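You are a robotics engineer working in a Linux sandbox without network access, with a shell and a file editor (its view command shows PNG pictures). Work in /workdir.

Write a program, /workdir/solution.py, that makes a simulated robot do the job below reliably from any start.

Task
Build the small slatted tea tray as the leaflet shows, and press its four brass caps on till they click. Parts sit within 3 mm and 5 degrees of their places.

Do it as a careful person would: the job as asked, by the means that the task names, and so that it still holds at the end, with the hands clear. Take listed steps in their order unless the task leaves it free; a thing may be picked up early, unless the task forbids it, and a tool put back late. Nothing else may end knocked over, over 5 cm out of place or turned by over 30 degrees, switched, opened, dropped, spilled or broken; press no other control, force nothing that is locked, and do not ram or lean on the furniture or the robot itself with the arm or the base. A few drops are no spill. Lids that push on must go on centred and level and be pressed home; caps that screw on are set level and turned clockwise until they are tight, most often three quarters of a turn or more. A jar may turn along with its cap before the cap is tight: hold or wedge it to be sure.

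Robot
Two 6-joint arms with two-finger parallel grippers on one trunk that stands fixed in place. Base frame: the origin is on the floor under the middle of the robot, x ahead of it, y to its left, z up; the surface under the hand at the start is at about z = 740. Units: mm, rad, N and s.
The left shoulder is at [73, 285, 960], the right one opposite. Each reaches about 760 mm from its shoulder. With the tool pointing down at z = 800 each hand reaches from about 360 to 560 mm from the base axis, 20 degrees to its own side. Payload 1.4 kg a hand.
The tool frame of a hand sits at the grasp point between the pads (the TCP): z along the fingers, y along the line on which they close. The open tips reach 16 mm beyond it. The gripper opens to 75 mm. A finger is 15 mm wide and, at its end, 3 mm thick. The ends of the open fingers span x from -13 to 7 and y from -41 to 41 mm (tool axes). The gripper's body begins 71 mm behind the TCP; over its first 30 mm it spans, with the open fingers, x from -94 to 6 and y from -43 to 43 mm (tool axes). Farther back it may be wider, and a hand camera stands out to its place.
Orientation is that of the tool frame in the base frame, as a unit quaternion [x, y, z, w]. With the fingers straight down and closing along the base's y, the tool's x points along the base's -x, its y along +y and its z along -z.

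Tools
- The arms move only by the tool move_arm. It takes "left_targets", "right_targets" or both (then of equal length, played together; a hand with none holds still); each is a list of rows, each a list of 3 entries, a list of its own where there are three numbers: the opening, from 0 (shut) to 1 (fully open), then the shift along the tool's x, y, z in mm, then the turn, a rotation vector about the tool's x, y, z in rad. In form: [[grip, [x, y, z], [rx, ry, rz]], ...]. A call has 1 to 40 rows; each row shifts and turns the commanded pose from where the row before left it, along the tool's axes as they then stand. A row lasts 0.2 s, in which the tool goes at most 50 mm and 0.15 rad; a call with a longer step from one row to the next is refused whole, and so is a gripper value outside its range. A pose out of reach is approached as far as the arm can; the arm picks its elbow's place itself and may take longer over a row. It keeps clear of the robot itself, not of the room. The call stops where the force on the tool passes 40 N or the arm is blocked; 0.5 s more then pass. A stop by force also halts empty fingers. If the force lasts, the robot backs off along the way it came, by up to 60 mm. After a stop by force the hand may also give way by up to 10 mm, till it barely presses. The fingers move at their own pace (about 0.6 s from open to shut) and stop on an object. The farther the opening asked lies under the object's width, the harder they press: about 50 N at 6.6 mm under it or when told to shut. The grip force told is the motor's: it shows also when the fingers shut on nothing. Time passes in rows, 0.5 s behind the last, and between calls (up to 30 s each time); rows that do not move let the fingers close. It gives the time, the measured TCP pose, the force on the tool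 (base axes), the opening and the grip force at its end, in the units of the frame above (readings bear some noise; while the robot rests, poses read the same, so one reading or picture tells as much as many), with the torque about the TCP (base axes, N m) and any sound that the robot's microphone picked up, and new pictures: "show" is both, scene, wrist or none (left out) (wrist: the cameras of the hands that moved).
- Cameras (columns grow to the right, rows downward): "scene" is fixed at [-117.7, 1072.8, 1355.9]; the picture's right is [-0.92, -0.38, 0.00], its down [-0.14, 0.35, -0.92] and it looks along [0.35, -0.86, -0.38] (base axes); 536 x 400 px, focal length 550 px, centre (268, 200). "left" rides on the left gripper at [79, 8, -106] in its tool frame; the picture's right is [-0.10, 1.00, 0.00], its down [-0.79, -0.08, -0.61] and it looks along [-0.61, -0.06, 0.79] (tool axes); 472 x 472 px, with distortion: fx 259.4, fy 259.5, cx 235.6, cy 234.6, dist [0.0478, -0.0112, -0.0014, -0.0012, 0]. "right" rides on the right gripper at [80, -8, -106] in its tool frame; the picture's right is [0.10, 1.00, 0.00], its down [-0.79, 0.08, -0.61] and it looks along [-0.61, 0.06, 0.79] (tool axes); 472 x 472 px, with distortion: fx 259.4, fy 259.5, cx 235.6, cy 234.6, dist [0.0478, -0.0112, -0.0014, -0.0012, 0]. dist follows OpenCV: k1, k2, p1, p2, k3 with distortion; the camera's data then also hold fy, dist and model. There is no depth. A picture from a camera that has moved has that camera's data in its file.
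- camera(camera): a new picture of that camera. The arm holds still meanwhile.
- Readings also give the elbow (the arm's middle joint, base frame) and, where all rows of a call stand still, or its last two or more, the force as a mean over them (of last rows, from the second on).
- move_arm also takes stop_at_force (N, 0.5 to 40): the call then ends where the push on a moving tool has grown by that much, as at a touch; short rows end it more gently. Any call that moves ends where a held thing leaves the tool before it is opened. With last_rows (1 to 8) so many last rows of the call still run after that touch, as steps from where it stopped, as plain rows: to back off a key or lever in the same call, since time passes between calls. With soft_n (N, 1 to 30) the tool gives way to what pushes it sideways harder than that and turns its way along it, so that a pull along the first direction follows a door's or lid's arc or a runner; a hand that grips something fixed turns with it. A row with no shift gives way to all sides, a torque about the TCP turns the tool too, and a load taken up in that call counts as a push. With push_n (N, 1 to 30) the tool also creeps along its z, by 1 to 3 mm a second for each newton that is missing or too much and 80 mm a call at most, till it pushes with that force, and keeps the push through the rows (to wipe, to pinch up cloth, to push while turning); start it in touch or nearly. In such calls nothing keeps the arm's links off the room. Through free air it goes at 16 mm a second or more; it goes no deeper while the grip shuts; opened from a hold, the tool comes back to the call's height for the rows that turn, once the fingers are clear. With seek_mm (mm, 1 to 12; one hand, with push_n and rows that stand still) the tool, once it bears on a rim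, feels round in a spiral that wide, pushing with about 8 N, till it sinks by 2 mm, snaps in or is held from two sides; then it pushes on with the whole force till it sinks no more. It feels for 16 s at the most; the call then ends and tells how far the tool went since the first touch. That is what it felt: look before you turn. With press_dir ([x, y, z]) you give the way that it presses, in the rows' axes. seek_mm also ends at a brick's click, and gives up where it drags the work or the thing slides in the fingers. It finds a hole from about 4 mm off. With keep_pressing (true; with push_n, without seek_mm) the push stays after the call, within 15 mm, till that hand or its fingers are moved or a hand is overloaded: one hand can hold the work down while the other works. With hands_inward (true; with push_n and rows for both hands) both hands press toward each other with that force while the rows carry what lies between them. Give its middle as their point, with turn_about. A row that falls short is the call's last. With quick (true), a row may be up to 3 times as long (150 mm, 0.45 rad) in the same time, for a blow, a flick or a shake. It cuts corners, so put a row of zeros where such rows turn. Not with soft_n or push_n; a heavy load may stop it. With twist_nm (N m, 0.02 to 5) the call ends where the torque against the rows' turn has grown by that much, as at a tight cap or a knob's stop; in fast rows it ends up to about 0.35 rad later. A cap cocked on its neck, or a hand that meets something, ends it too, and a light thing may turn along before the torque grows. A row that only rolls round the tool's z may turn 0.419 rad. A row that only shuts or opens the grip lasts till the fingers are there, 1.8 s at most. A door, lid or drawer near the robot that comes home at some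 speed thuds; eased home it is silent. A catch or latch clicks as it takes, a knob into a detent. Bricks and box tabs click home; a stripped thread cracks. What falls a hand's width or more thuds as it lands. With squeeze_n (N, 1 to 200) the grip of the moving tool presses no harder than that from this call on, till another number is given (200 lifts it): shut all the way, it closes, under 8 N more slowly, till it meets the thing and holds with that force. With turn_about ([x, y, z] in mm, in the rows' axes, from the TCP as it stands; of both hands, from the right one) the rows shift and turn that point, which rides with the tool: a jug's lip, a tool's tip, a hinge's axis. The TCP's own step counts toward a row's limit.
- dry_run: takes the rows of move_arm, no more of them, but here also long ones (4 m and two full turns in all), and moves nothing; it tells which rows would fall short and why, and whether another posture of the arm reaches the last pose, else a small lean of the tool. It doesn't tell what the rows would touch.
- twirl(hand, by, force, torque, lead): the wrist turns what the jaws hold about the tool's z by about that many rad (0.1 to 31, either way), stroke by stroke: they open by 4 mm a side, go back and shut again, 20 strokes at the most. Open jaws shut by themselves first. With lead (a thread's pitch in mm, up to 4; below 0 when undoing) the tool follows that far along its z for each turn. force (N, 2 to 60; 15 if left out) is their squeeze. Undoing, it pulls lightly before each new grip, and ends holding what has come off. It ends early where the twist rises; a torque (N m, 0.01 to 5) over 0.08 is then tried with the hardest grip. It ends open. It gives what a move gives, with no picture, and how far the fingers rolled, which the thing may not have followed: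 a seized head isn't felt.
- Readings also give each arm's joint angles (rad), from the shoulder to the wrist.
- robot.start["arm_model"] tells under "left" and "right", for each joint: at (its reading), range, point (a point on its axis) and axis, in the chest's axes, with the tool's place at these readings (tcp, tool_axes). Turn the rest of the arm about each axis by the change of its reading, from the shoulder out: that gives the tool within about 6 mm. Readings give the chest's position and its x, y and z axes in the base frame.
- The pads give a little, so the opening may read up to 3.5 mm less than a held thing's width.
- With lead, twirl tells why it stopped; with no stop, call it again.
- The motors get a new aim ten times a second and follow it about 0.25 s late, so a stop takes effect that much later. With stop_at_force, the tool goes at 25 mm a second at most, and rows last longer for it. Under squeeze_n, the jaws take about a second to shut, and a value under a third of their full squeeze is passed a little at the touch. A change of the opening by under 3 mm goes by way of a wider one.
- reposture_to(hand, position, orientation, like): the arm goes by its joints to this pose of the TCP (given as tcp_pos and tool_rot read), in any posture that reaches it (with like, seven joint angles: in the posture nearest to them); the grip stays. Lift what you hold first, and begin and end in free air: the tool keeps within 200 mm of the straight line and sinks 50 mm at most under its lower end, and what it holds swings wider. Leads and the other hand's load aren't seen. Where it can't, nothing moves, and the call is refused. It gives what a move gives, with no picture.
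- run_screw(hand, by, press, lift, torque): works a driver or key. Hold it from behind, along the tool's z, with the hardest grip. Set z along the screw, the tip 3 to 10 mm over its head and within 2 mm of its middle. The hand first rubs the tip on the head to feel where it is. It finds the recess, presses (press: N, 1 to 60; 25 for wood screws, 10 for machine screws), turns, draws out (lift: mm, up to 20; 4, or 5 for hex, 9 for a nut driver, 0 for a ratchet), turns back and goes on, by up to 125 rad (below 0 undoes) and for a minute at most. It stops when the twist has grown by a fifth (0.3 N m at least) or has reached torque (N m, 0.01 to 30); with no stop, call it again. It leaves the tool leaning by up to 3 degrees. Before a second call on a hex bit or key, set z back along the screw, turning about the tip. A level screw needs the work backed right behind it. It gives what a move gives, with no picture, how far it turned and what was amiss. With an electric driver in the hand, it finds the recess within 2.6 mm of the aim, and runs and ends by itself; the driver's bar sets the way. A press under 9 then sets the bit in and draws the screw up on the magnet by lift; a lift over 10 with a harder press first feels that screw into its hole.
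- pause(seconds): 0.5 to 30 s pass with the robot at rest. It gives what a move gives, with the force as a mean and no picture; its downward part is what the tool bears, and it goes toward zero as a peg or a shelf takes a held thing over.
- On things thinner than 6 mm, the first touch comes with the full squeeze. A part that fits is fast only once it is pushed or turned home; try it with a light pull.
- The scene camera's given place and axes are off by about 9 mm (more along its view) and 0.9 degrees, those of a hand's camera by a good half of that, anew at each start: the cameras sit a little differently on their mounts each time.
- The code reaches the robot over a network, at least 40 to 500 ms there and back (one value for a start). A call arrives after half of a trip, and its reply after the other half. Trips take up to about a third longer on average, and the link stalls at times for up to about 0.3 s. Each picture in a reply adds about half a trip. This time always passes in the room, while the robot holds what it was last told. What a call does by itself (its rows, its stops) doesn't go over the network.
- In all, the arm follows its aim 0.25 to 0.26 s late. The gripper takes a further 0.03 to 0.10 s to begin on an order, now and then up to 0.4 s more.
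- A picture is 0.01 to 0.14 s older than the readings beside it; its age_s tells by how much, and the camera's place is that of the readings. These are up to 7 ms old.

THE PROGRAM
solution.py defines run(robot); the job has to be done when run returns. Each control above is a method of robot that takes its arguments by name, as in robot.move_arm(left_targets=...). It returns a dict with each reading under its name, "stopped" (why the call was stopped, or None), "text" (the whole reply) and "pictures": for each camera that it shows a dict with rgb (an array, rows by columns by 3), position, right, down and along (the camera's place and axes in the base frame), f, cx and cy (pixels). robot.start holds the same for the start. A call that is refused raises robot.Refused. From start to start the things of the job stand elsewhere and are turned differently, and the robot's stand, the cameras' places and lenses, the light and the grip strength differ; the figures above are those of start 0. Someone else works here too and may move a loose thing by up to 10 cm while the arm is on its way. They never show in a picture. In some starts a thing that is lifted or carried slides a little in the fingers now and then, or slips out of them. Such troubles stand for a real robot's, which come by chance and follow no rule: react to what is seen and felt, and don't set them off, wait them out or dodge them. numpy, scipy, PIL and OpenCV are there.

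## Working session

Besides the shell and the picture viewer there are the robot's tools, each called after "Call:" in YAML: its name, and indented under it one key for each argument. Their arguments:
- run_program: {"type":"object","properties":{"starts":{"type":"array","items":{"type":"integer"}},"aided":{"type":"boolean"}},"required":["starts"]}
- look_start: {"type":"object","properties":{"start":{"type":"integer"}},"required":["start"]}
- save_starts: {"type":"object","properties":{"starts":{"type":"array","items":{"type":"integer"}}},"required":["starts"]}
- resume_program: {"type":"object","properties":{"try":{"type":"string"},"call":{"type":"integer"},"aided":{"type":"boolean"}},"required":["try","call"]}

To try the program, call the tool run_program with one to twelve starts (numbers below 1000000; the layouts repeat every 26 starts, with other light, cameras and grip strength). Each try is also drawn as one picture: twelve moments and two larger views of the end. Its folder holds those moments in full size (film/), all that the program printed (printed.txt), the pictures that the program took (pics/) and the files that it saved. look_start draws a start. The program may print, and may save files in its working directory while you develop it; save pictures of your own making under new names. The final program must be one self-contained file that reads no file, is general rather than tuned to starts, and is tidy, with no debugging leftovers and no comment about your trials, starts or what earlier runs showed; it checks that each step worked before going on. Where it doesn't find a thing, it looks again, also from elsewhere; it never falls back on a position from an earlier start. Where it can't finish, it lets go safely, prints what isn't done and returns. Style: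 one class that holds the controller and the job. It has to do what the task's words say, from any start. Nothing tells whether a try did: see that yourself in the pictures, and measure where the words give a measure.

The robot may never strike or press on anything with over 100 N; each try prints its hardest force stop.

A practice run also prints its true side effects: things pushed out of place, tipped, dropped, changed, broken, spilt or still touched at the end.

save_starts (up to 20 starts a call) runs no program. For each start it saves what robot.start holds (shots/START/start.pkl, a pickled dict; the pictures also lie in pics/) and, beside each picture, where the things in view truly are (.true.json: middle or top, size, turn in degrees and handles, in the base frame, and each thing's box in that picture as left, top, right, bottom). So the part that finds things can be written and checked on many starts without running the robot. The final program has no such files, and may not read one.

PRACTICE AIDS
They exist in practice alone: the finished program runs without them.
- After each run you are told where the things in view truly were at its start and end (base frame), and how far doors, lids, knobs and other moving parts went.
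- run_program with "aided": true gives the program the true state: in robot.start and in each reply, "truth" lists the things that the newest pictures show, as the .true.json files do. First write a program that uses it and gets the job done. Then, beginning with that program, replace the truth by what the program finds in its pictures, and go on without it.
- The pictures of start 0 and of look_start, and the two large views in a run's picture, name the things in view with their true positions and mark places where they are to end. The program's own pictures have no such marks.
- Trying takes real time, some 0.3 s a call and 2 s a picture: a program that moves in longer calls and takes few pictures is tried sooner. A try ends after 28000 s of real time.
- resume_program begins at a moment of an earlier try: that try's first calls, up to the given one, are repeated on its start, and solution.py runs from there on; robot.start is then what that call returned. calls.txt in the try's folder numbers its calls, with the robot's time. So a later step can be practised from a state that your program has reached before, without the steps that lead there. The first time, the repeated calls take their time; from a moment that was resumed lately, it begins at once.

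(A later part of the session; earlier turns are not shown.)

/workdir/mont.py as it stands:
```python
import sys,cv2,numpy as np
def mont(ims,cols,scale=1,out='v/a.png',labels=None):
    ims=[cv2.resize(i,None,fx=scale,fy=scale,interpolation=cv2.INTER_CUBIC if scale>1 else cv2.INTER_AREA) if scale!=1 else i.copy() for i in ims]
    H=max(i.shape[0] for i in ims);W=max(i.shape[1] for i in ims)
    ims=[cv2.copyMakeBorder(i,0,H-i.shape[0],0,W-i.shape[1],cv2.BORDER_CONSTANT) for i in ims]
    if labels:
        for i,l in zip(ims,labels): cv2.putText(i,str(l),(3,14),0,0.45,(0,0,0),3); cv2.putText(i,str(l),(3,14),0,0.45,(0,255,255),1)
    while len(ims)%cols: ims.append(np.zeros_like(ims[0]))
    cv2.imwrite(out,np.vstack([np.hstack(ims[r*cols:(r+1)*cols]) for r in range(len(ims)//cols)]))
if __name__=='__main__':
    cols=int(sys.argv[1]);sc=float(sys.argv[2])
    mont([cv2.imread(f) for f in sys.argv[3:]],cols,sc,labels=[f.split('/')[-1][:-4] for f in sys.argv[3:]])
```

```bash
cd /workdir && cat src/c_vision.py
```

```text
# ---------------------------------------------------------------- pictures

def project(lens, points):
    depth = np.maximum(points[..., 2], 1.0)
    x, y = points[..., 0] / depth, points[..., 1] / depth
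    k1, k2, p1, p2, k3 = lens.dist
    square = np.minimum(x * x + y * y, 2.5)
    gain = 1 + square * (k1 + square * (k2 + square * k3))
    return np.stack([lens.fx * (x * gain + 2 * p1 * x * y + p2 * (square + 2 * x * x)) + lens.cx,
                     lens.fy * (y * gain + p1 * (square + 2 * y * y) + 2 * p2 * x * y) + lens.cy], -1)


def rays(lens, pixels):
    matrix = np.array([[lens.fx, 0, lens.cx], [0, lens.fy, lens.cy], [0, 0, 1]])
    flat = cv2.undistortPoints(np.asarray(pixels, np.float64).reshape(-1, 1, 2), matrix, lens.dist).reshape(-1, 2)
    return np.c_[flat, np.ones(len(flat))]


def sample(image, pixels):
    """The image's values at an array of pixel positions with two leading axes."""
    pixels = pixels.astype(np.float32)
    return cv2.remap(image, pixels[..., 0], pixels[..., 1], cv2.INTER_LINEAR, borderMode=cv2.BORDER_REPLICATE)


def ramp(values, low, high):
    return np.clip((values - low) / (high - low), 0, 1)


def blurred(image, sigma):
    return cv2.GaussianBlur(image, (0, 0), sigma)


def balanced(rgb):
    """The picture without its colour cast; the gripper's grey body, always in view, is the reference."""
    rows, columns = rgb.shape[:2]
    grey = rgb[int(rows * 0.81):int(rows * 0.91), int(columns * 0.38):int(columns * 0.62)].reshape(-1, 3).mean(0) + 2
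    return (rgb * np.clip(grey[1] / grey, 0.8, 1.25)).astype(np.float32)


def colour_maps(image):
    """For each colour of the work, how far each pixel is of it (0 to 1); brightness counts against the table's."""
    red, green, blue = np.log(blurred(image, 0.6) + 6).transpose(2, 0, 1)
    warm, yellow = red - green, green - blue
    table = ramp(warm, -0.03, -0.08) * ramp(yellow, 0.0, 0.05)
    bare = green[table > 0.9]
    lit = green - (np.percentile(bare, 60) if len(bare) > 3000 else np.median(green[-60:-30, 190:280]) + 0.8)
    reddish = ramp(warm - 0.2 * yellow, 0.08, 0.26) * ramp(warm, 0.15, 0.32)
    neutral = ramp(np.hypot(warm, yellow), 0.14, 0.07)
    return {'red': reddish, 'green': table,
            'tan': ramp(yellow, 0.14, 0.26) * ramp(warm, -0.02, 0.06) * ramp(warm - 0.2 * yellow, 0.26, 0.16),
            'brass': ramp(yellow, 0.35, 0.6) * ramp(warm, -0.02, 0.05) * ramp(warm - 0.2 * yellow, 0.2, 0.1),
            'pale': neutral * ramp(lit, -0.5, -0.3),
            'black': neutral * ramp(lit, -0.1, -0.3)}


def edge_maps(image):
    """Edge strength (0 to 1) across each of eight directions."""
    smooth = np.sqrt(blurred(image, 0.8) + 8)
    across, down = cv2.Sobel(smooth, cv2.CV_32F, 1, 0), cv2.Sobel(smooth, cv2.CV_32F, 0, 1)
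    xx, yy, xy = [cv2.transform(product, np.ones((1, 3))) for product in (across * across, down * down, across * down)]
    angles = np.arange(8) * np.pi / 8
    strengths = [cv2.sqrt(np.abs(xx * float(c * c) + yy * float(s * s) + xy * float(2 * c * s)))
                 for c, s in zip(np.cos(angles), np.sin(angles))]
    strengths = [np.maximum(strength - strengths[index - 4], 0) for index, strength in enumerate(strengths)]
    return [strength / (strength + 3) for strength in strengths]


def gripper_mask(lens, size, mount, width, margin):
    """True where the hand does not hide the room."""
    mask = np.ones(size, np.uint8)
    tip = [(6, 0, 14.3), (6, 2.7, 13.6), (-8.4, 0, 11.6)]
    knee = [(6.2, 0, -14), (6.2, 7.5, -14), (-30.5, 1, -14), (-30.5, 6, -14)]
    base = [(6.1, 1, -62), (6.1, 27.5, -62), (-72, 3, -62), (-72, 20, -62)]
    solids = [(np.array(a + b) + Y * width / 2) * (1, sign, 1) for a, b in ((tip, knee), (knee, base)) for sign in (1, -1)]
    for solid in solids:
        pixels = project(lens, apply(inverse(mount), solid))
        cv2.fillConvexPoly(mask, cv2.convexHull(np.round(pixels).astype(np.int32)), 0)
    mask[int(project(lens, apply(inverse(mount), (6, 0, -56)))[1]):] = 0
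    return cv2.erode(mask, np.ones((2 * margin + 1,) * 2, np.uint8), borderValue=0) > 0


def picture_layers(view, key):
    """Colour or edge maps of a view, blurred to a scale; they are made when first needed."""
    if key not in view.layers:
        name, scale = key
        if scale:
            sharp = picture_layers(view, (name, 0))
            view.layers[key] = np.array([blurred(layer, scale) for layer in sharp]) if name == 'edges' else blurred(sharp, scale)
        elif name == 'edges':
            view.layers[key] = edge_maps(view.image)
        else:
            view.layers.update({(colour, 0): layer for colour, layer in colour_maps(view.image).items()})
    return view.layers[key]


def hidden(points, eye, boxes):
    """Which points have one of the boxes between them and the eye."""
    if not len(boxes):
        return np.zeros(len(points), bool)
    towards = eye - points
    towards = np.where(np.abs(towards) < 1e-6, 1e-6, towards)
    cuts = (boxes[None] - points[:, None, None]) / towards[:, None, None]
    enter, leave = cuts.min(2).max(2), cuts.max(2).min(2)
    return ((enter < leave) & (leave > 0) & (enter < 1)).any(1)


def visible_edges(view, shape, place, blockers=()):
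    """The pieces of a shape that a view shows when the shape lies at place (camera axes).

    Blockers are other things, as pairs of their place in the shape's axes and their boxes.
    """
    pieces, eye = shape.pieces, inverse(place)[:3, 3]
    along, outward, spread = pieces[:, 3:6], pieces[:, 6:9], pieces[:, 9]
    sideways = unit(np.cross(along, eye - pieces[:, :3]))
    sideways *= np.where(np.sum(sideways * outward, 1) < 0, -1, 1)[:, None]
    outline = np.sum(sideways * outward, 1) >= np.cos(spread) - 1e-9
    crease = ~outline & (np.sum((eye - pieces[:, :3]) * outward, 1) > 0) & (spread > 0.6)
    bulge = np.where(outline[:, None], sideways, outward)
    points = pieces[:, :3] + bulge * pieces[:, 10:11]
    probes = points + bulge * 0.8
    inside = apply(place, points)
    pixels = project(view.lens, inside)
    rows, columns = view.free.shape
    keep = (outline | crease) & (inside[:, 2] > 25) & (np.abs(inside[:, :2]).max(1) < 1.3 * inside[:, 2])
    keep &= view.free[np.clip(pixels[:, 1], 0, rows - 1).astype(int), np.clip(pixels[:, 0], 0, columns - 1).astype(int)]
    keep[keep] = ~hidden(probes[keep], eye, shape.boxes)
    for where, boxes in blockers:
        back = inverse(where)
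        keep[keep] = ~hidden(apply(back, probes[keep]), apply(back, eye), boxes)
    points, pixels, inside = points[keep], pixels[keep], inside[keep]
    shifts = np.stack([project(view.lens, inside + 0.1 * axis) - pixels for axis in place[:3, :3].T], -1) * 10
    tangent = np.einsum('nij,nj->ni', shifts, along[keep])
    normal = unit(tangent[:, ::-1] * (1, -1))
    normal *= np.where(np.einsum('ni,nij,nj->n', normal, shifts, sideways[keep]) < 0, -1, 1)[:, None]
    weight = np.minimum(np.linalg.norm(tangent, axis=1) * pieces[keep, 11] / 4, 1) * np.where(outline[keep], 1, 0.3)
    return Record(pixels=pixels, normal=normal, outline=outline[keep], weight=weight, points=points,
                  motion=np.concatenate([shifts, np.cross(points[:, None], shifts)], -1))


def match_scores(view, shape, edges, steps, scale):
    """How well the edges, moved by each of the steps, lie on the picture's edges and colour borders."""
    rows, columns = view.free.shape
    moved = steps.astype(np.float32) @ edges.motion.transpose(2, 1, 0).reshape(6, -1).astype(np.float32)
    x, y = np.split(moved + edges.pixels.T.ravel().astype(np.float32), 2, 1)
    direction = np.round(np.arctan2(edges.normal[:, 1], edges.normal[:, 0]) * 8 / np.pi).astype(int) % 8
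    stack = picture_layers(view, ('edges', scale)).reshape(-1, columns)
    found = cv2.remap(stack, x, np.clip(y, 0, rows - 1) + (direction * rows).astype(np.float32), cv2.INTER_NEAREST)
    scores = found @ edges.weight.astype(np.float32)
    colour = picture_layers(view, (shape.colour, scale))
    dx, dy = (edges.normal.T * (1 + scale)).astype(np.float32)
    inner, outer = [cv2.remap(colour, x + sign * dx, y + sign * dy, cv2.INTER_NEAREST, borderMode=cv2.BORDER_REPLICATE)
                    for sign in (-1, 1)]
    return (scores + (inner - 0.7 * outer) @ (edges.weight * edges.outline).astype(np.float32)) / edges.weight.sum()


def search(view, shape, place, doubt, blockers, seed):
    """The best match among many poses drawn from the doubt (a covariance of steps in the shape's axes)."""
    random = np.random.default_rng(seed)
    root = np.linalg.cholesky(doubt)
    edges = visible_edges(view, shape, place, blockers)
    if len(edges.weight) < 6:
        return place
    across = np.einsum('ni,nij->nj', edges.normal, edges.motion) @ root
    _, sizes, axes = np.linalg.svd(across * np.sqrt(edges.weight / edges.weight.sum())[:, None], full_matrices=False)
    basis = axes @ root.T
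    crowd = np.zeros((1, 6))
    scales = [scale for scale in (6.0, 3.0, 1.6) if scale < sizes[0] * 0.8] + [0.8]
    for number, scale in enumerate(scales + [0.8]):
        fine = 0.5 if number == len(scales) else 1.0
        spread = np.full(6, 1.3) if number == 0 else np.minimum(fine * 0.6 * scale / np.maximum(sizes, 1e-6), 0.5)
        count = 4000 if number == 0 else 1500
        crowd = np.r_[crowd, crowd[random.integers(len(crowd), size=count)] + random.normal(size=(count, 6)) * spread]
        scores = match_scores(view, shape, edges, crowd @ basis, scale) - 0.003 * np.sum(crowd ** 2, 1)
        crowd = crowd[np.argsort(-scores)[:30]]
    return place @ from_step(crowd[0] @ basis)


def edge_offsets(view, edges, reach):
    """For each piece, how far out the nearest clear edge of the picture lies (px), and how clear it is."""
    spots = np.arange(-reach - 1.5, reach + 1.51, 0.5)
    tangent = edges.normal[:, ::-1] * (1, -1)
    line = edges.pixels[:, None] + spots[None, :, None] * edges.normal[:, None]
    profile = sum(sample(view.image, line + shift * tangent[:, None]) for shift in (-1.2, 0, 1.2)) / 3
    profile = (profile[:, 2:] + 2 * profile[:, 1:-1] + profile[:, :-2]) / 4
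    slope = np.linalg.norm(profile[:, 2:] - profile[:, :-2], axis=2)
    spots, middle = spots[3:-3], slope[:, 1:-1]
    peaks = (middle >= slope[:, 2:]) & (middle > slope[:, :-2])
    merit = np.where(peaks, middle * np.exp(-0.5 * (spots / (0.6 * reach)) ** 2), 0)
    best, index = merit.argmax(1), np.arange(len(merit))
    before, at, after = slope[index, best], slope[index, best + 1], slope[index, best + 2]
    offsets = spots[best] + 0.25 * np.clip((before - after) / np.minimum(before - 2 * at + after, -1e-6), -1, 1)
    return offsets, np.where(merit.max(1) > 0, ramp(at, 2.5, 10), 0)


def refine(view, shape, place, guess, doubt, blockers):
    """Draws the shape's edges onto those of the picture; gives its place, the doubt left and the support."""
    prior = np.linalg.inv(doubt)
    knowledge = np.zeros((6, 6))
    for reach in (3.0, 2.5, 2.0, 1.5, 1.5):
        edges = visible_edges(view, shape, place, blockers)
        if len(edges.weight) < 6:
            return Record(place=guess, doubt=doubt, knowledge=0 * knowledge, support=0.0, seen=0.0, colour=0.0)
        offsets, clear = edge_offsets(view, edges, reach)
        across = np.einsum('ni,nij->nj', edges.normal, edges.motion)
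        strayed, step = to_step(inverse(guess) @ place), np.zeros(6)
        for tolerance in (reach, reach / 2, reach / 3):
            left = offsets - across @ step
            weight = edges.weight * clear / (1 + (left / tolerance) ** 2) ** 2 / 0.5 ** 2
            knowledge = across.T @ (across * weight[:, None])
            step = np.linalg.solve(knowledge + prior, across.T @ (weight * offsets) - prior @ strayed)
        place = place @ from_step(step)
    outline = edges.weight * edges.outline
    colour = sample(picture_layers(view, (shape.colour, 0)), (edges.pixels - 1.8 * edges.normal)[None])[0]
    return Record(place=place, doubt=np.linalg.inv(knowledge + prior), knowledge=knowledge, seen=outline.sum(),
                  support=outline @ (clear * (np.abs(left) < 0.8)) / max(outline.sum(), 1),
                  colour=outline @ colour / max(outline.sum(), 1))


def fit(view, shape, guess, doubt, blockers=(), enough=0.85):
    """Finds a shape near a guess, both in the camera's axes; a poor match is searched for again."""
    best, start = None, guess
    for attempt in range(4):
        place = search(view, shape, start, doubt * (1, 0.3, 2, 0.3)[attempt], blockers, attempt)
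        found = refine(view, shape, place, guess, doubt, blockers)
        if best is None or found.support > best.support:
            best = found
        if best.support > enough:
            break
        start = guess if attempt == 1 else found.place
    return best


def doubt_of(shift, turn):
    """A covariance of steps from spreads in mm and in degrees."""
    return np.diag(np.r_[np.broadcast_to(shift, 3), np.radians(np.broadcast_to(turn, 3))] ** 2)


def carry(motion):
    """The matrix that turns a small step in the inner axes of a motion into one in its outer axes."""
    matrix, (x, y, z) = motion[:3, :3], motion[:3, 3]
    return np.block([[matrix, np.array([[0, -z, y], [z, 0, -x], [-y, x, 0]]) @ matrix], [np.zeros((3, 3)), matrix]])


def carried(doubt, motion):
    matrix = carry(motion)
    return matrix @ doubt @ matrix.T


# ---------------------------------------------------------------- maps of the table

CELL = 2.0
COLOURS = ('red', 'green', 'tan', 'brass', 'pale', 'black')


def table_map(views, cameras, height, low, high):
    """The colour maps of several views, laid onto a level plane and averaged; near, steep views count most."""
    x, y = np.meshgrid(np.arange(low[0], high[0], CELL), np.arange(low[1], high[1], CELL))
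    points = np.stack([x, y, np.full_like(x, height)], -1).astype(np.float32)
    sums = {colour: np.zeros(x.shape, np.float32) for colour in COLOURS}
    total = np.zeros(x.shape, np.float32)
    for view, camera in zip(views, cameras):
        inside = apply(inverse(camera).astype(np.float32), points)
        pixels = project(view.lens, inside)
        weight = sample(view.free.astype(np.float32), pixels) * (np.abs(inside[..., :2]).max(-1) < 1.3 * inside[..., 2])
        distance = np.linalg.norm(inside, axis=-1)
        weight *= ((camera[2, 3] - height) / distance) ** 4 * (300 / distance) ** 2
        total += weight
        for colour in COLOURS:
            sums[colour] += weight * sample(picture_layers(view, (colour, 0)), pixels)
    return Record(low=np.array(low, float), seen=total > 1e-3,
                  layers={colour: layer / np.maximum(total, 1e-3) for colour, layer in sums.items()})


def footprint(length, width, yaw, reach):
    """A turned rectangle as a kernel that reaches so many mm from its middle."""
    x, y = np.meshgrid(*[np.arange(-int(reach / CELL), int(reach / CELL) + 1) * CELL] * 2)
    along, across = x * np.cos(yaw) + y * np.sin(yaw), y * np.cos(yaw) - x * np.sin(yaw)
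    return (ramp(length / 2 - np.abs(along), -CELL / 2, CELL / 2)
            * ramp(width / 2 - np.abs(across), -CELL / 2, CELL / 2)).astype(np.float32)


def patch_kernel(length, width, border, yaw):
    """Rewards a layer inside a rectangle and punishes it round about."""
    reach = np.hypot(length, width) / 2 + border
    inner = footprint(length, width, yaw, reach)
    sides = footprint(length, width + 2 * border, yaw, reach) - footprint(length, width + border, yaw, reach)
    ends = footprint(length + 2 * border, width, yaw, reach) - footprint(length + border, width, yaw, reach)
    return inner / inner.sum() - 0.7 * sides / sides.sum() - 0.3 * ends / ends.sum()


def rim_kernel(length, width, border, yaw):
    """Rewards a layer along the rim of a rectangle and punishes it inside."""
    reach = np.hypot(length, width) / 2 + border
    inner = footprint(length - 2 * border, width - 2 * border, yaw, reach)
    rim = footprint(length + border, width + border, yaw, reach) - inner
    return 2 * (rim / rim.sum() - inner / inner.sum())


def covered(ground, place, length, width):
    """The cells of a map under a rectangle."""
    mask = np.zeros(ground.seen.shape, np.uint8)
    corners = (apply(place, rectangle(length / 2, width / 2, 0))[:, :2] - ground.low) / CELL
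    cv2.fillConvexPoly(mask, np.round(corners).astype(np.int32), 1)
    return mask > 0


def find_patches(ground, layer, length, width, border, count, kernel=patch_kernel):
    """The places (x, y, yaw) where a layer best answers a kernel, the best first."""
    turns = 1 if length == width else 36 if 50 < width < 200 else 60
    best, best_yaw = np.full(layer.shape, -1, np.float32), np.zeros(layer.shape)
    for yaw in np.arange(turns) * np.pi / turns:
        score = cv2.filter2D(layer.astype(np.float32), -1, kernel(length, width, border, yaw), borderType=cv2.BORDER_CONSTANT)
        best_yaw[score > best] = yaw
        best = np.maximum(best, score)
    patches = []
    while len(patches) < count and best.max() > 0.2:
        index = np.unravel_index(best.argmax(), best.shape)
        x, y = ground.low + CELL * np.array(index[::-1])
        patches.append((x, y, best_yaw[index]))
        best[covered(ground, flat_pose(x, y, 0, best_yaw[index]), 1.5 * length + 6, 1.2 * width + 10)] = -1
    return patches


def disc(diameter):
    return cv2.getStructuringElement(cv2.MORPH_ELLIPSE, (int(diameter / CELL) | 1,) * 2)


def lay_of_land(ground, known):
    """Adds to a map where the table and its boards are, and how high the things that are no parts may rise.

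    Such things, like the leaflet, are taken to lean back from the robot.
    """
    green = cv2.morphologyEx((ground.layers['green'] > 0.6).astype(np.uint8), cv2.MORPH_OPEN, disc(14))
    table = np.zeros_like(green)
    cv2.fillConvexPoly(table, cv2.convexHull(cv2.findNonZero(green)), 1)
    ground.table = table > 0
    ground.boards = np.zeros_like(ground.table)
    for x, y, yaw in find_patches(ground, ground.layers['tan'] * ground.table, *BOARD[:2], 6, 2, rim_kernel):
        ground.boards |= covered(ground, flat_pose(x, y, 0, yaw), *BOARD[:2])
    other = ground.table & ground.seen & (ground.layers['green'] < 0.5) & ~ground.boards
    for thing in known:
        length, width, height = SIZES[thing.kind]
        other &= ~covered(ground, thing.place, length + height, width + height)
    ground.other = cv2.morphologyEx(other.astype(np.uint8), cv2.MORPH_OPEN, disc(70)) > 0
    ground.rise = np.minimum(np.cumsum(cv2.dilate(ground.other.astype(np.uint8), disc(24)), 1) * CELL * 2.2, 290)


def cells(ground, layer, points):
    """A layer's values under some points."""
    index = np.round((points[..., :2] - ground.low) / CELL).astype(int)
    return layer[np.clip(index[..., 1], 0, layer.shape[0] - 1), np.clip(index[..., 0], 0, layer.shape[1] - 1)]


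# ---------------------------------------------------------------- calibration

# The errors of one hand: six joint offsets, a step from the camera's given place to its true one, and a shift
# and a tilt of the arm's root. Offsets in the wrist are taken to turn the tool at rest without shifting it.
HAND_SPREAD = np.r_[0.008, 0.008, 0.008, 0.05, 0.03, 0.05, 4, 4, 6, np.radians([0.6] * 3), 2.5, 2.5, 2, 0.007, 0.005]
WRIST_SHIFT = np.array([[-240.0, 0, 0], [0, 166.0, -44.0], [44.0, 0, 0]])
UNKNOWNS = len(HAND_SPREAD)
MODEL_DOUBT = doubt_of(0.8, 0.2)


def true_root(hand, errors):
    return pose(hand.root + errors[12:15] - WRIST_SHIFT @ errors[3:6], rotation((*errors[15:17], 0)))


def tool_pose(hand, joints, errors=None):
    errors = hand.errors if errors is None else errors
    return true_root(hand, errors) @ forward(np.zeros(3), joints + errors[:6])


def joints_for(hand, tools):
    return solve(np.zeros(3), inverse(true_root(hand, hand.errors)) @ tools) - hand.errors[:6]


def mount_pose(hand, errors=None):
    return hand.given_mount @ from_step((hand.errors if errors is None else errors)[6:12])


def camera_pose(hand, joints, errors=None):
    return tool_pose(hand, joints, errors) @ mount_pose(hand, errors)


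def slopes(function, values):
    """A function's value and its derivatives."""
    value = function(values)
    return value, np.stack([(function(values + 1e-5 * step) - value) / 1e-5 for step in np.eye(len(values))], 1)


def weigh(knowledge, doubt):
    """What is left of a fit's knowledge when a further doubt is added."""
    return knowledge @ np.linalg.inv(np.eye(6) + doubt @ knowledge)


def expected_place(sighting, unknowns):
    """Where the camera should see the tool or the frame, given its hand's errors and the frame's x, y, z, yaw."""
    if sighting.stay is None:
        return inverse(mount_pose(sighting.hand, unknowns))
    return inverse(camera_pose(sighting.hand, sighting.joints, unknowns)) @ flat_pose(*unknowns[UNKNOWNS:])


def unknowns_of(sighting):
    """Which of all unknowns (each hand's errors, the table's height, x, y, yaw of each stay) a sighting tells of."""
    own = np.arange(UNKNOWNS) + UNKNOWNS * sighting.hand.number
    if sighting.stay is None:
        return own
    first = 2 * UNKNOWNS + 1 + 3 * sighting.stay
    return np.r_[own, first, first + 1, 2 * UNKNOWNS, first + 2]


def adjust(sightings, values, middle, spread):
    """Fits all unknowns to sightings of the fingers and of the frame; gives them and their covariance."""
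    for round_ in range(3):
        normal, pull = np.diag(spread ** -2.0), (middle - values) / spread ** 2
        for sighting in sightings:
            index, back = unknowns_of(sighting), inverse(sighting.place)
            off, matrix = slopes(lambda unknowns: to_step(back @ expected_place(sighting, unknowns)), values[index])
            sighting.misfit = off @ sighting.knowledge @ off
            weighted = matrix.T @ sighting.knowledge / (1 + (sighting.misfit / 30 if round_ else 0))
            normal[np.ix_(index, index)] += weighted @ matrix
            pull[index] -= weighted @ off
        values = values + np.linalg.solve(normal, pull)
    return values, np.linalg.inv(normal)
```

```bash
cd /workdir && cat devbase.py && cat exp4.py && cat vd.py && cat ds.py && cat lay.py
```

```text
import pickle,zlib
class Dev:
    def __init__(s,robot):
        s.r=robot;s.log=[];st=robot.start;s.h={}
        for n,sg in(('left',1),('right',-1)):
            T=pose(st[n+'_tcp_pos'],quaternion_matrix(st[n+'_tool_rot']));root=np.array([60,300*sg,960.])
            s.h[n]=Record(name=n,side=sg,root=root,aim=T,q=solve(root,T),grip=1)
    def play(s,h,qs,tag='',**kw):
        rows=[];c=h.aim
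        for q in qs:
            T=forward(h.root,q);d=to_step(inverse(c)@T);n=int(max(1,np.ceil(np.linalg.norm(d[:3])/48),np.ceil(np.linalg.norm(d[3:])/.145)));c0=c
            for k in range(1,n+1):
                t=c0@from_step(d*k/n);e=to_step(inverse(c)@t);rows.append([h.grip,list(e[:3]),list(e[3:])]);c=t
        while len(rows)>40:
            s.r.move_arm(**{h.name+'_targets':rows[:40]});rows=rows[40:]
        r=s.r.move_arm(**{h.name+'_targets':rows},**kw);h.aim=c
        h.q=solve(h.root,pose(r[h.name+'_tcp_pos'],quaternion_matrix(r[h.name+'_tool_rot'])))
        r=dict(r);r.update(h=h.name,cmd=solve(h.root,c),q=h.q,tag=tag)
        for p in r['pictures'].values(): p['png']=cv2.imencode('.png',p.pop('rgb'))[1]
        s.log.append(r)
        if r['stopped']: print(tag,r['stopped'])
        return r
    def glide(s,h,q,tag='',**kw):
        q0=solve(h.root,h.aim);pre=q-np.array([.025,.03,0,-.03,.035,.03])
        A,B=forward(h.root,q0),forward(h.root,pre)
        n=int(max(1,np.ceil(np.linalg.norm(A[:3,3]-B[:3,3])/40),np.ceil(np.linalg.norm(rotation_vector(A[:3,:3].T@B[:3,:3]))/.13)))
        qs=[]
        for k in range(1,n+1):
            w=q0+(pre-q0)*k/n;z=forward(h.root,w)[2,3]
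            if z<855: w=w+np.array([0,-1,0,1,0,0])*(855-z)/400
            qs.append(np.clip(w,JOINT_LOW,JOINT_HIGH))
        return s.play(h,qs+[pre,(pre+q)/2,q,q],tag,**kw)
import pickle,zlib
class Dev:
    def __init__(s,robot):
        s.r=robot;s.log=[];st=robot.start;s.h={}
        for n,sg in(('left',1),('right',-1)):
            T=pose(st[n+'_tcp_pos'],quaternion_matrix(st[n+'_tool_rot']));root=np.array([60,300*sg,960.])
            s.h[n]=Record(name=n,side=sg,root=root,aim=T,q=solve(root,T),grip=1)
    def play(s,h,qs,tag='',**kw):
        rows=[];c=h.aim
        for q in qs:
            T=forward(h.root,q);d=to_step(inverse(c)@T);n=int(max(1,np.ceil(np.linalg.norm(d[:3])/48),np.ceil(np.linalg.norm(d[3:])/.145)));c0=c
            for k in range(1,n+1):
                t=c0@from_step(d*k/n);e=to_step(inverse(c)@t);rows.append([h.grip,list(e[:3]),list(e[3:])]);c=t
        while len(rows)>40:
            s.r.move_arm(**{h.name+'_targets':rows[:40]});rows=rows[40:]
        r=s.r.move_arm(**{h.name+'_targets':rows},**kw);h.aim=c
        h.q=solve(h.root,pose(r[h.name+'_tcp_pos'],quaternion_matrix(r[h.name+'_tool_rot'])))
        r=dict(r);r.update(h=h.name,cmd=solve(h.root,c),q=h.q,tag=tag)
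        for p in r['pictures'].values(): p['png']=cv2.imencode('.png',p.pop('rgb'))[1]
        s.log.append(r)
        if r['stopped']: print(tag,r['stopped'])
        return r
    def glide(s,h,q,tag='',**kw):
        q0=solve(h.root,h.aim);pre=q-np.array([.025,.03,0,-.03,.035,.03])
        A,B=forward(h.root,q0),forward(h.root,pre)
        n=int(max(1,np.ceil(np.linalg.norm(A[:3,3]-B[:3,3])/40),np.ceil(np.linalg.norm(rotation_vector(A[:3,:3].T@B[:3,:3]))/.13)))
        qs=[]
        for k in range(1,n+1):
            w=q0+(pre-q0)*k/n;z=forward(h.root,w)[2,3]
            if z<855: w=w+np.array([0,-1,0,1,0,0])*(855-z)/400
            qs.append(np.clip(w,JOINT_LOW,JOINT_HIGH))
        return s.play(h,qs+[pre,(pre+q)/2,q,q],tag,**kw)
def run(robot):
    d=Dev(robot);rng=np.random.default_rng(0)
    F=[t for t in robot.start['truth'] if 'frame' in t['name']][0];C=np.array(F['centre'])
    def view(h,t,r,lean,z=950,roll=0):
        t=np.radians(t)*h.side;p=h.root+r*np.array([np.cos(t),np.sin(t),0]);p[2]=z
        return np.clip(solve(h.root,pose(p,tool_attitude(t+roll,np.radians(lean)))),JOINT_LOW+.04,JOINT_HIGH-.04)
    L,R=d.h['left'],d.h['right']
    order=sorted((L,R),key=lambda h:abs(h.aim[1,3]))
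    for h in order: d.glide(h,view(h,40,230,0),'park')
    for h in order:
        h.grip=0
        for t,r,lean in[(40,230,0),(0,200,0),(-45,230,0),(-42,400,10),(-3,380,8),(32,400,10),(20,540,25),(-8,540,25),(-35,540,25)]:
            d.glide(h,view(h,t,r,lean),'survey',show='wrist')
        cand=[]
        while len(cand)<150:
            b=np.arctan2(*(C-h.root)[1::-1])
            A=tool_attitude(b+rng.uniform(-1.5,1.5),rng.uniform(-.2,.5),rng.uniform(-.4,.4))
            cam=C-A@unit(np.array([-.28,0,.96]))*rng.uniform(190,330)
            T=pose(cam-A@[79,0,-106],A);q=solve(h.root,T)
            if joint_room(q)>.1 and T[2,3]>865 and T[0,3]<C[0]+40: cand.append(q)
        cand=np.array(cand);W=np.array([2,1,1,1,1,.6]);sel=[np.argmax(cand[:,5])]
        for k in range(7): sel.append(np.argmax(np.min([np.linalg.norm((cand-cand[i])*W,axis=1) for i in sel],0)))
        for i in sorted(sel,key=lambda i:cand[i,5]): d.glide(h,cand[i],'cal',show='wrist')
        d.glide(h,view(h,0,380,5,900),'x')
        for g in(1,.45):
            h.grip=g;d.play(h,[solve(h.root,h.aim)]*4,'fingers',show='wrist')
        d.glide(h,view(h,40,230,0),'park')
    st=dict(robot.start)
    pickle.dump((st,d.log),open('log.pkl','wb'))
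for f in('a_geom','b_shapes','c_vision'): exec(open(f'src/{f}.py').read())
from ds import *
from mont import mont
np.set_printoptions(precision=2,suppress=True,linewidth=170)
def mkview(r,h=None):
    h=h or r['h'];p=r['pictures'][h];root=np.array([60,300*(1 if h=='left' else -1),960.])
    T=pose(r[h+'_tcp_pos'],quaternion_matrix(r[h+'_tool_rot']));C=pose(p['position'],np.array([p['right'],p['down'],p['along']]).T)
    v=Record(h=h,root=root,lens=Record(fx=p['f'],fy=p['fy'],cx=p['cx'],cy=p['cy'],dist=np.array(p['dist'],float)),image=balanced(p['rgb']),layers={},joints=solve(root,T),width=r[h+'_gripper_width'],given=inverse(T)@C,tag=r.get('tag'))
    v.free=np.zeros((472,472),bool);v.free[3:320,3:-3]=1
    return v
def overlay(v,items,S=1,gain=1):
    im=cv2.resize(np.clip(v.image[...,::-1]*gain,0,255).astype(np.uint8),None,fx=S,fy=S,interpolation=cv2.INTER_CUBIC)
    for it in items:
        e=visible_edges(v,it[0],it[1],it[2] if len(it)>2 else ())
        for u,n,o in zip(e.pixels,e.normal,e.outline):
            t=np.array([n[1],-n[0]])*1.5/S**.5;a,b=[tuple((((u+s*t)+.5)*S*16-8).astype(int)) for s in(-1,1)]
            cv2.line(im,a,b,(0,255,0) if o else (255,255,0),1,cv2.LINE_AA,4)
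    return im
def rectify(v,T,o,ex,ey,w,h,s=6,grid=5,gain=1):
    gx,gy=np.meshgrid((np.arange(int(w*s))+.5)/s,(np.arange(int(h*s))+.5)/s)
    P=np.array(o,float)+gx[...,None]*np.array(ex)+gy[...,None]*np.array(ey)
    u=project(v.lens,apply(T,P)).astype(np.float32)
    im=cv2.remap(v.image[...,::-1].copy(),u[...,0],u[...,1],cv2.INTER_CUBIC)
    im=(255*np.clip(im/255.,0,1)**(1/gain)).astype(np.uint8)
    if grid:
        for x in np.arange(0,w,grid):
            for y in np.arange(0,h,grid): cv2.circle(im,(int(x*s),int(y*s)),1,(0,255,0),-1)
    return im
def truepose(t):
    T=flat_pose(*t['centre'],np.radians(t['yaw']));return T@pose((0,0,-t['size'][2]/2))
def views(s,tags=('survey','cal','fingers')):
    hands,val=pickle.load(open('cal009.pkl','rb'))[s];A=[]
    for r in load(s)[1]:
        if r['tag'] in tags:
            v=mkview(r);v.hand=hands[r['h']=='right'];v.free=gripper_mask(v.lens,(472,472),mount_pose(v.hand),v.width,3);v.camera=camera_pose(v.hand,v.joints);A.append(v)
    return A
FRAME=SHAPES['frame']
import pickle,cv2,numpy as np
from lay import layout
S=[0,1,4,7,10,13,17,18,20,23,24,25]
def load(s,run='009'):
    st,log=pickle.load(open(f'runs/{run}_start{s}/log.pkl','rb'))
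    for r in log:
        for p in r['pictures'].values(): p['rgb']=cv2.imdecode(p['png'],1)
    return st,log
import json,numpy as np
def layout(i):
    th={}
    for c in ['scene','left','right']:
        for t in json.load(open(f'shots/{i}/pics/000_{c}.true.json'))['things']:
            th[(t['name'],tuple(t['centre']))]=t
    return list(th.values())
if __name__=='__main__':
  for i in range(26):
    L=layout(i);f=[t for t in L if 'frame' in t['name']][0]
    def rr(t):
        c=np.array(t['centre'][:2]);o=[]
        for y in(300,-300):
            d=c-[60,y];o.append((round(np.hypot(*d)),round((t['yaw']-np.degrees(np.arctan2(d[1],d[0]))+90)%180-90)))
        return o
    s=''
    for t in L:
        r=min(rr(t))
        if t is not f and (r[0]>520 or r[0]<200): s+=f" {t['name'].split()[-1]}{[int(v) for v in t['centre']]}{r}"+(f"t{t['tilt']}" if t['tilt'] else '')
    print(i,len(L),[int(v) for v in f['centre'][:2]],int(f['yaw']),rr(f),s)
```

```bash
cd /workdir && cat t4.py && cat t8.py && cat exp5.py
```

```text
exec(open('vd.py').read())
import time,sys
def calibrate(s,verbose=True):
    st,log=load(s);hands=[];sg=[];V={}
    mid=np.r_[np.zeros(2*UNKNOWNS),740];spr=np.r_[HAND_SPREAD,HAND_SPREAD,1.5];val=mid.copy()
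    def upd():
        nonlocal val,cov
        val,cov=adjust(sg,val,mid,spr)
        for H in hands: H.errors=val[H.number*UNKNOWNS:][:UNKNOWNS]
    for n,h in enumerate(('left','right')):
        V[h]=[mkview(r) for r in log if r['h']==h and r['pictures']]
        H=Record(name=h,number=n,root=V[h][0].root,errors=np.zeros(UNKNOWNS),given_mount=V[h][0].given);hands.append(H)
        for v in V[h]:
            v.hand=H
            if v.tag=='fingers':
                g=inverse(H.given_mount);f=fit(v,finger_shape(v.width),g,carried(np.diag(HAND_SPREAD[6:12]**2),H.given_mount))
                sg.append(Record(hand=H,stay=None,place=f.place,knowledge=weigh(f.knowledge,doubt_of(.4,.3))))
    cov=None;upd()
    A=V['left']+V['right']
    for v in A: v.free=gripper_mask(v.lens,(472,472),mount_pose(v.hand),v.width,3)
    sv=[v for v in A if v.tag=='survey'];t=time.time()
    g=table_map(sv,[camera_pose(v.hand,v.joints) for v in sv],770,(200,-400),(800,400))
    P=find_patches(g,g.layers['red'],228,152,30,3);F=[t for t in layout(s) if 'frame' in t['name']][0]
    mid=np.r_[mid,P[0][1:]];val=np.r_[val,P[0][1:]];spr=np.r_[spr,25,25,.1];upd();out=[];ims=[]
    for v in A:
        if v.tag!='cal': continue
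        x=Record(hand=v.hand,stay=0,joints=v.joints);idx=unknowns_of(x);g0=expected_place(x,val[idx])
        _,Jm=slopes(lambda u:to_step(inverse(g0)@expected_place(x,u)),val[idx])
        D=Jm@cov[np.ix_(idx,idx)]@Jm.T+carried(MODEL_DOUBT,inverse(g0))*2
        f=fit(v,FRAME,g0,D);out.append(f);ims.append(overlay(v,[(FRAME,f.place)])[:330])
        if f.support>.75:
            x.place=f.place;x.knowledge=weigh(f.knowledge,carried(MODEL_DOUBT,inverse(f.place)));sg.append(x);upd()
    if verbose: print(s,'sup',(np.array([f.support for f in out])*100).astype(int),'mis',np.array([x.misfit for x in sg]).round().astype(int),val[-4:]-[740,*F['centre'][:2],np.radians(F['yaw'])%np.pi],round(time.time()-t,1))
    return hands,A,val,ims,out
if __name__=='__main__':
  C={};bad=[]
  for s in [int(a) for a in sys.argv[1:]] or S:
    hands,A,val,ims,out=calibrate(s);C[s]=(hands,val)
    bad+=[i for i,f in zip(ims,out) if f.support<.75]
  if bad: mont(bad,4,.8)
  if len(sys.argv)==1: pickle.dump(C,open('cal009.pkl','wb'))
exec(open('vd.py').read())
import sys,time
def best_views(A,kind,place):
    L=SIZES[kind];P=np.c_[np.linspace(-.5,.5,9)*L[0],np.zeros(9),np.full(9,L[2]/2)];o=[]
    for v in A:
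        I=apply(inverse(v.camera)@place,P);u=project(v.lens,I).round().astype(int)
        ok=(I[:,2]>40)&(np.abs(I[:,:2]).max(1)<1.3*I[:,2])&v.free[np.clip(u[:,1],0,471),np.clip(u[:,0],0,471)]
        d=np.linalg.norm(I[4]);o.append((ok.mean()**2*(1+ok[0]+ok[-1])*(v.camera[2,3]-place[2,3])/d**2,v))
    return [v for sc,v in sorted(o,key=lambda a:-a[0]) if sc>0]
def check(A,kind,x,y,yaw,frame):
    place=flat_pose(x,y,744,yaw);D=doubt_of((6,4,4),(1,3,2.5));F=[]
    for v in best_views(A,kind,place)[:2]:
        g=inverse(v.camera)@place
        f=fit(v,SHAPES[kind],g,D+carried(MODEL_DOUBT,inverse(g)),[(inverse(place)@frame,FRAME.boxes)]);F.append(f)
        if f.support>.5: place=v.camera@f.place;D=f.doubt+carried(MODEL_DOUBT,inverse(f.place))*3
    return place,F
ims=[];Ev={}
for s in [int(a) for a in sys.argv[1:]] or S:
    t0=time.time();A=views(s,('survey',));g=table_map(A,[v.camera for v in A],750,(100,-720),(900,600));val=pickle.load(open('cal009.pkl','rb'))[s][1]
    Fp=flat_pose(val[-3],val[-2],val[-4],val[-1]);L=layout(s);known=[Record(kind='frame',place=Fp)];out=''
    for kind,col,border,n in(('pan','black',14,2),('slat','red',10,10),('rail','red',10,5),('bearer','tan',10,6),('cap','brass',10,8)):
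        lay=g.layers[col]*~covered(g,Fp,228,152)
        if kind!='pan': lay=lay*g.table*~g.other
        for x,y,yaw in find_patches(g,lay,*SIZES[kind][:2],border,n):
            pl,F=check(A,kind,x,y,yaw,Fp);c=apply(pl,[0,0,SIZES[kind][2]/2])
            tr=min([t for t in L if kind in t['name']],key=lambda t:np.linalg.norm(c-t['centre']));e=c-tr['centre'];good=np.linalg.norm(e)<12
            Ev.setdefault((kind,good),[]).append([s,*[getattr(f,k) for k in('support','colour','seen') for f in (F*2)[:2]],*e]) if F else 0
            if good: tr['found']=1
            if kind=='pan' and good: known.append(Record(kind='pan',place=pl))
        if kind=='pan': lay_of_land(g,known)
    print(s,'missed',[(t['name'],t['centre']) for t in L if 'found' not in t and t['name'].split()[-1] in SIZES and 'frame' not in t['name']],round(time.time()-t0,1))
    im=np.stack([g.boards*120+g.table*60,g.layers['green']*120+g.layers['tan']*255,np.minimum(g.rise,200)+g.layers['red']*200],-1)
    ims.append(np.clip(im,0,255).astype(np.uint8).transpose(1,0,2)[::-1,::-1])
mont(ims,4,.5)
for k,a in sorted(Ev.items()):
    a=np.array(a);print(k,len(a),'sup',np.percentile(a[:,1:3].mean(1),[0,10,50,90,100]),'col',np.percentile(a[:,3:5].mean(1),[0,10,50,90,100]),'err',np.abs(a[:,7:]).max(0) if k[1] else '',a[:,7:].std(0) if k[1] else '',a[:,7:].mean(0) if k[1] else '')
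pickle.dump(Ev,open('ev.pkl','wb'))
np.set_printoptions(precision=1,suppress=True,linewidth=170)
def run(robot):
    d=Dev(robot);L,R=d.h['left'],d.h['right']
    def view(h,t,r,lean,z=950,roll=0):
        t=np.radians(t)*h.side;p=h.root+r*np.array([np.cos(t),np.sin(t),0]);p[2]=z
        return np.clip(solve(h.root,pose(p,tool_attitude(t+roll,np.radians(lean)))),JOINT_LOW+.04,JOINT_HIGH-.04)
    def rd(r,h): return solve(h.root,pose(r[h.name+'_tcp_pos'],quaternion_matrix(r[h.name+'_tool_rot'])))
    d.glide(R,view(R,40,230,0));L.grip=0
    a=np.array([-0.58,0.51,1.53,0.52,0.02,0.83]);b=np.array([-0.53,1.1,0.48,1.18,-0.02,0.85])
    def poll(tag,r,q,n=10):
        t0=r['time_s'];o=[(0,*((rd(r,L)-q)[1:4]*1e3))]
        for i in range(n):
            r=robot.camera(camera='left')
            if 'left_tcp_pos' not in r: print(r.keys());r=robot.pause(seconds=.5)
            o.append((r['time_s']-t0,*((rd(r,L)-q)[1:4]*1e3)))
        print(tag);print(np.array(o).T)
    d.glide(L,a);poll('fast',d.glide(L,b),b)
    poll('fast back',d.glide(L,a),a)
    sm=lambda a,b,n:[a+(b-a)*(.5-.5*np.cos(np.pi*k/n)) for k in range(1,n+1)]
    poll('smooth8',d.play(L,sm(a,b,8)),b,6);poll('smooth14',d.play(L,sm(b,a,14)),a,6)
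    r=robot.dry_run(left_targets=[[0,[0,0,50],[0,0,0]],[0,[-400,0,0],[0,0,0]]]);print({k:v for k,v in r.items() if k!='pictures'})
    d.glide(L,view(L,30,230,0))
    # stiffness on the bare table
    R.grip=0;q=solve(R.root,pose((470,-560,800),tool_attitude(-.5)));d.glide(R,q+[0,-.2,0,.2,0,0]);T0=forward(R.root,q)
    for z in list(range(790,715,-5))+[725,735,745,755,770,790]:
        r=d.play(R,[solve(R.root,raised(T0,z-800))]*2);print(z,np.array(r['right_tcp_pos'])-[470,-560,0],r['right_contact_force'],(r['q']-r['cmd'])*1e3)
    r=d.play(R,[solve(R.root,raised(T0,z-800)) for z in range(780,700,-5)],stop_at_force=10);print(r['text'][:400])
    for k in range(4):
        r=robot.move_arm(right_targets=[[0,[0,0,-10*(k>0)],[0,0,0]]]);print(r['right_tcp_pos'],r['right_contact_force'])
    r=robot.reposture_to(hand='right',position=[470,-560,800],orientation=[0.2474,0.9689,0,0]);print(r['text'][:600])
```

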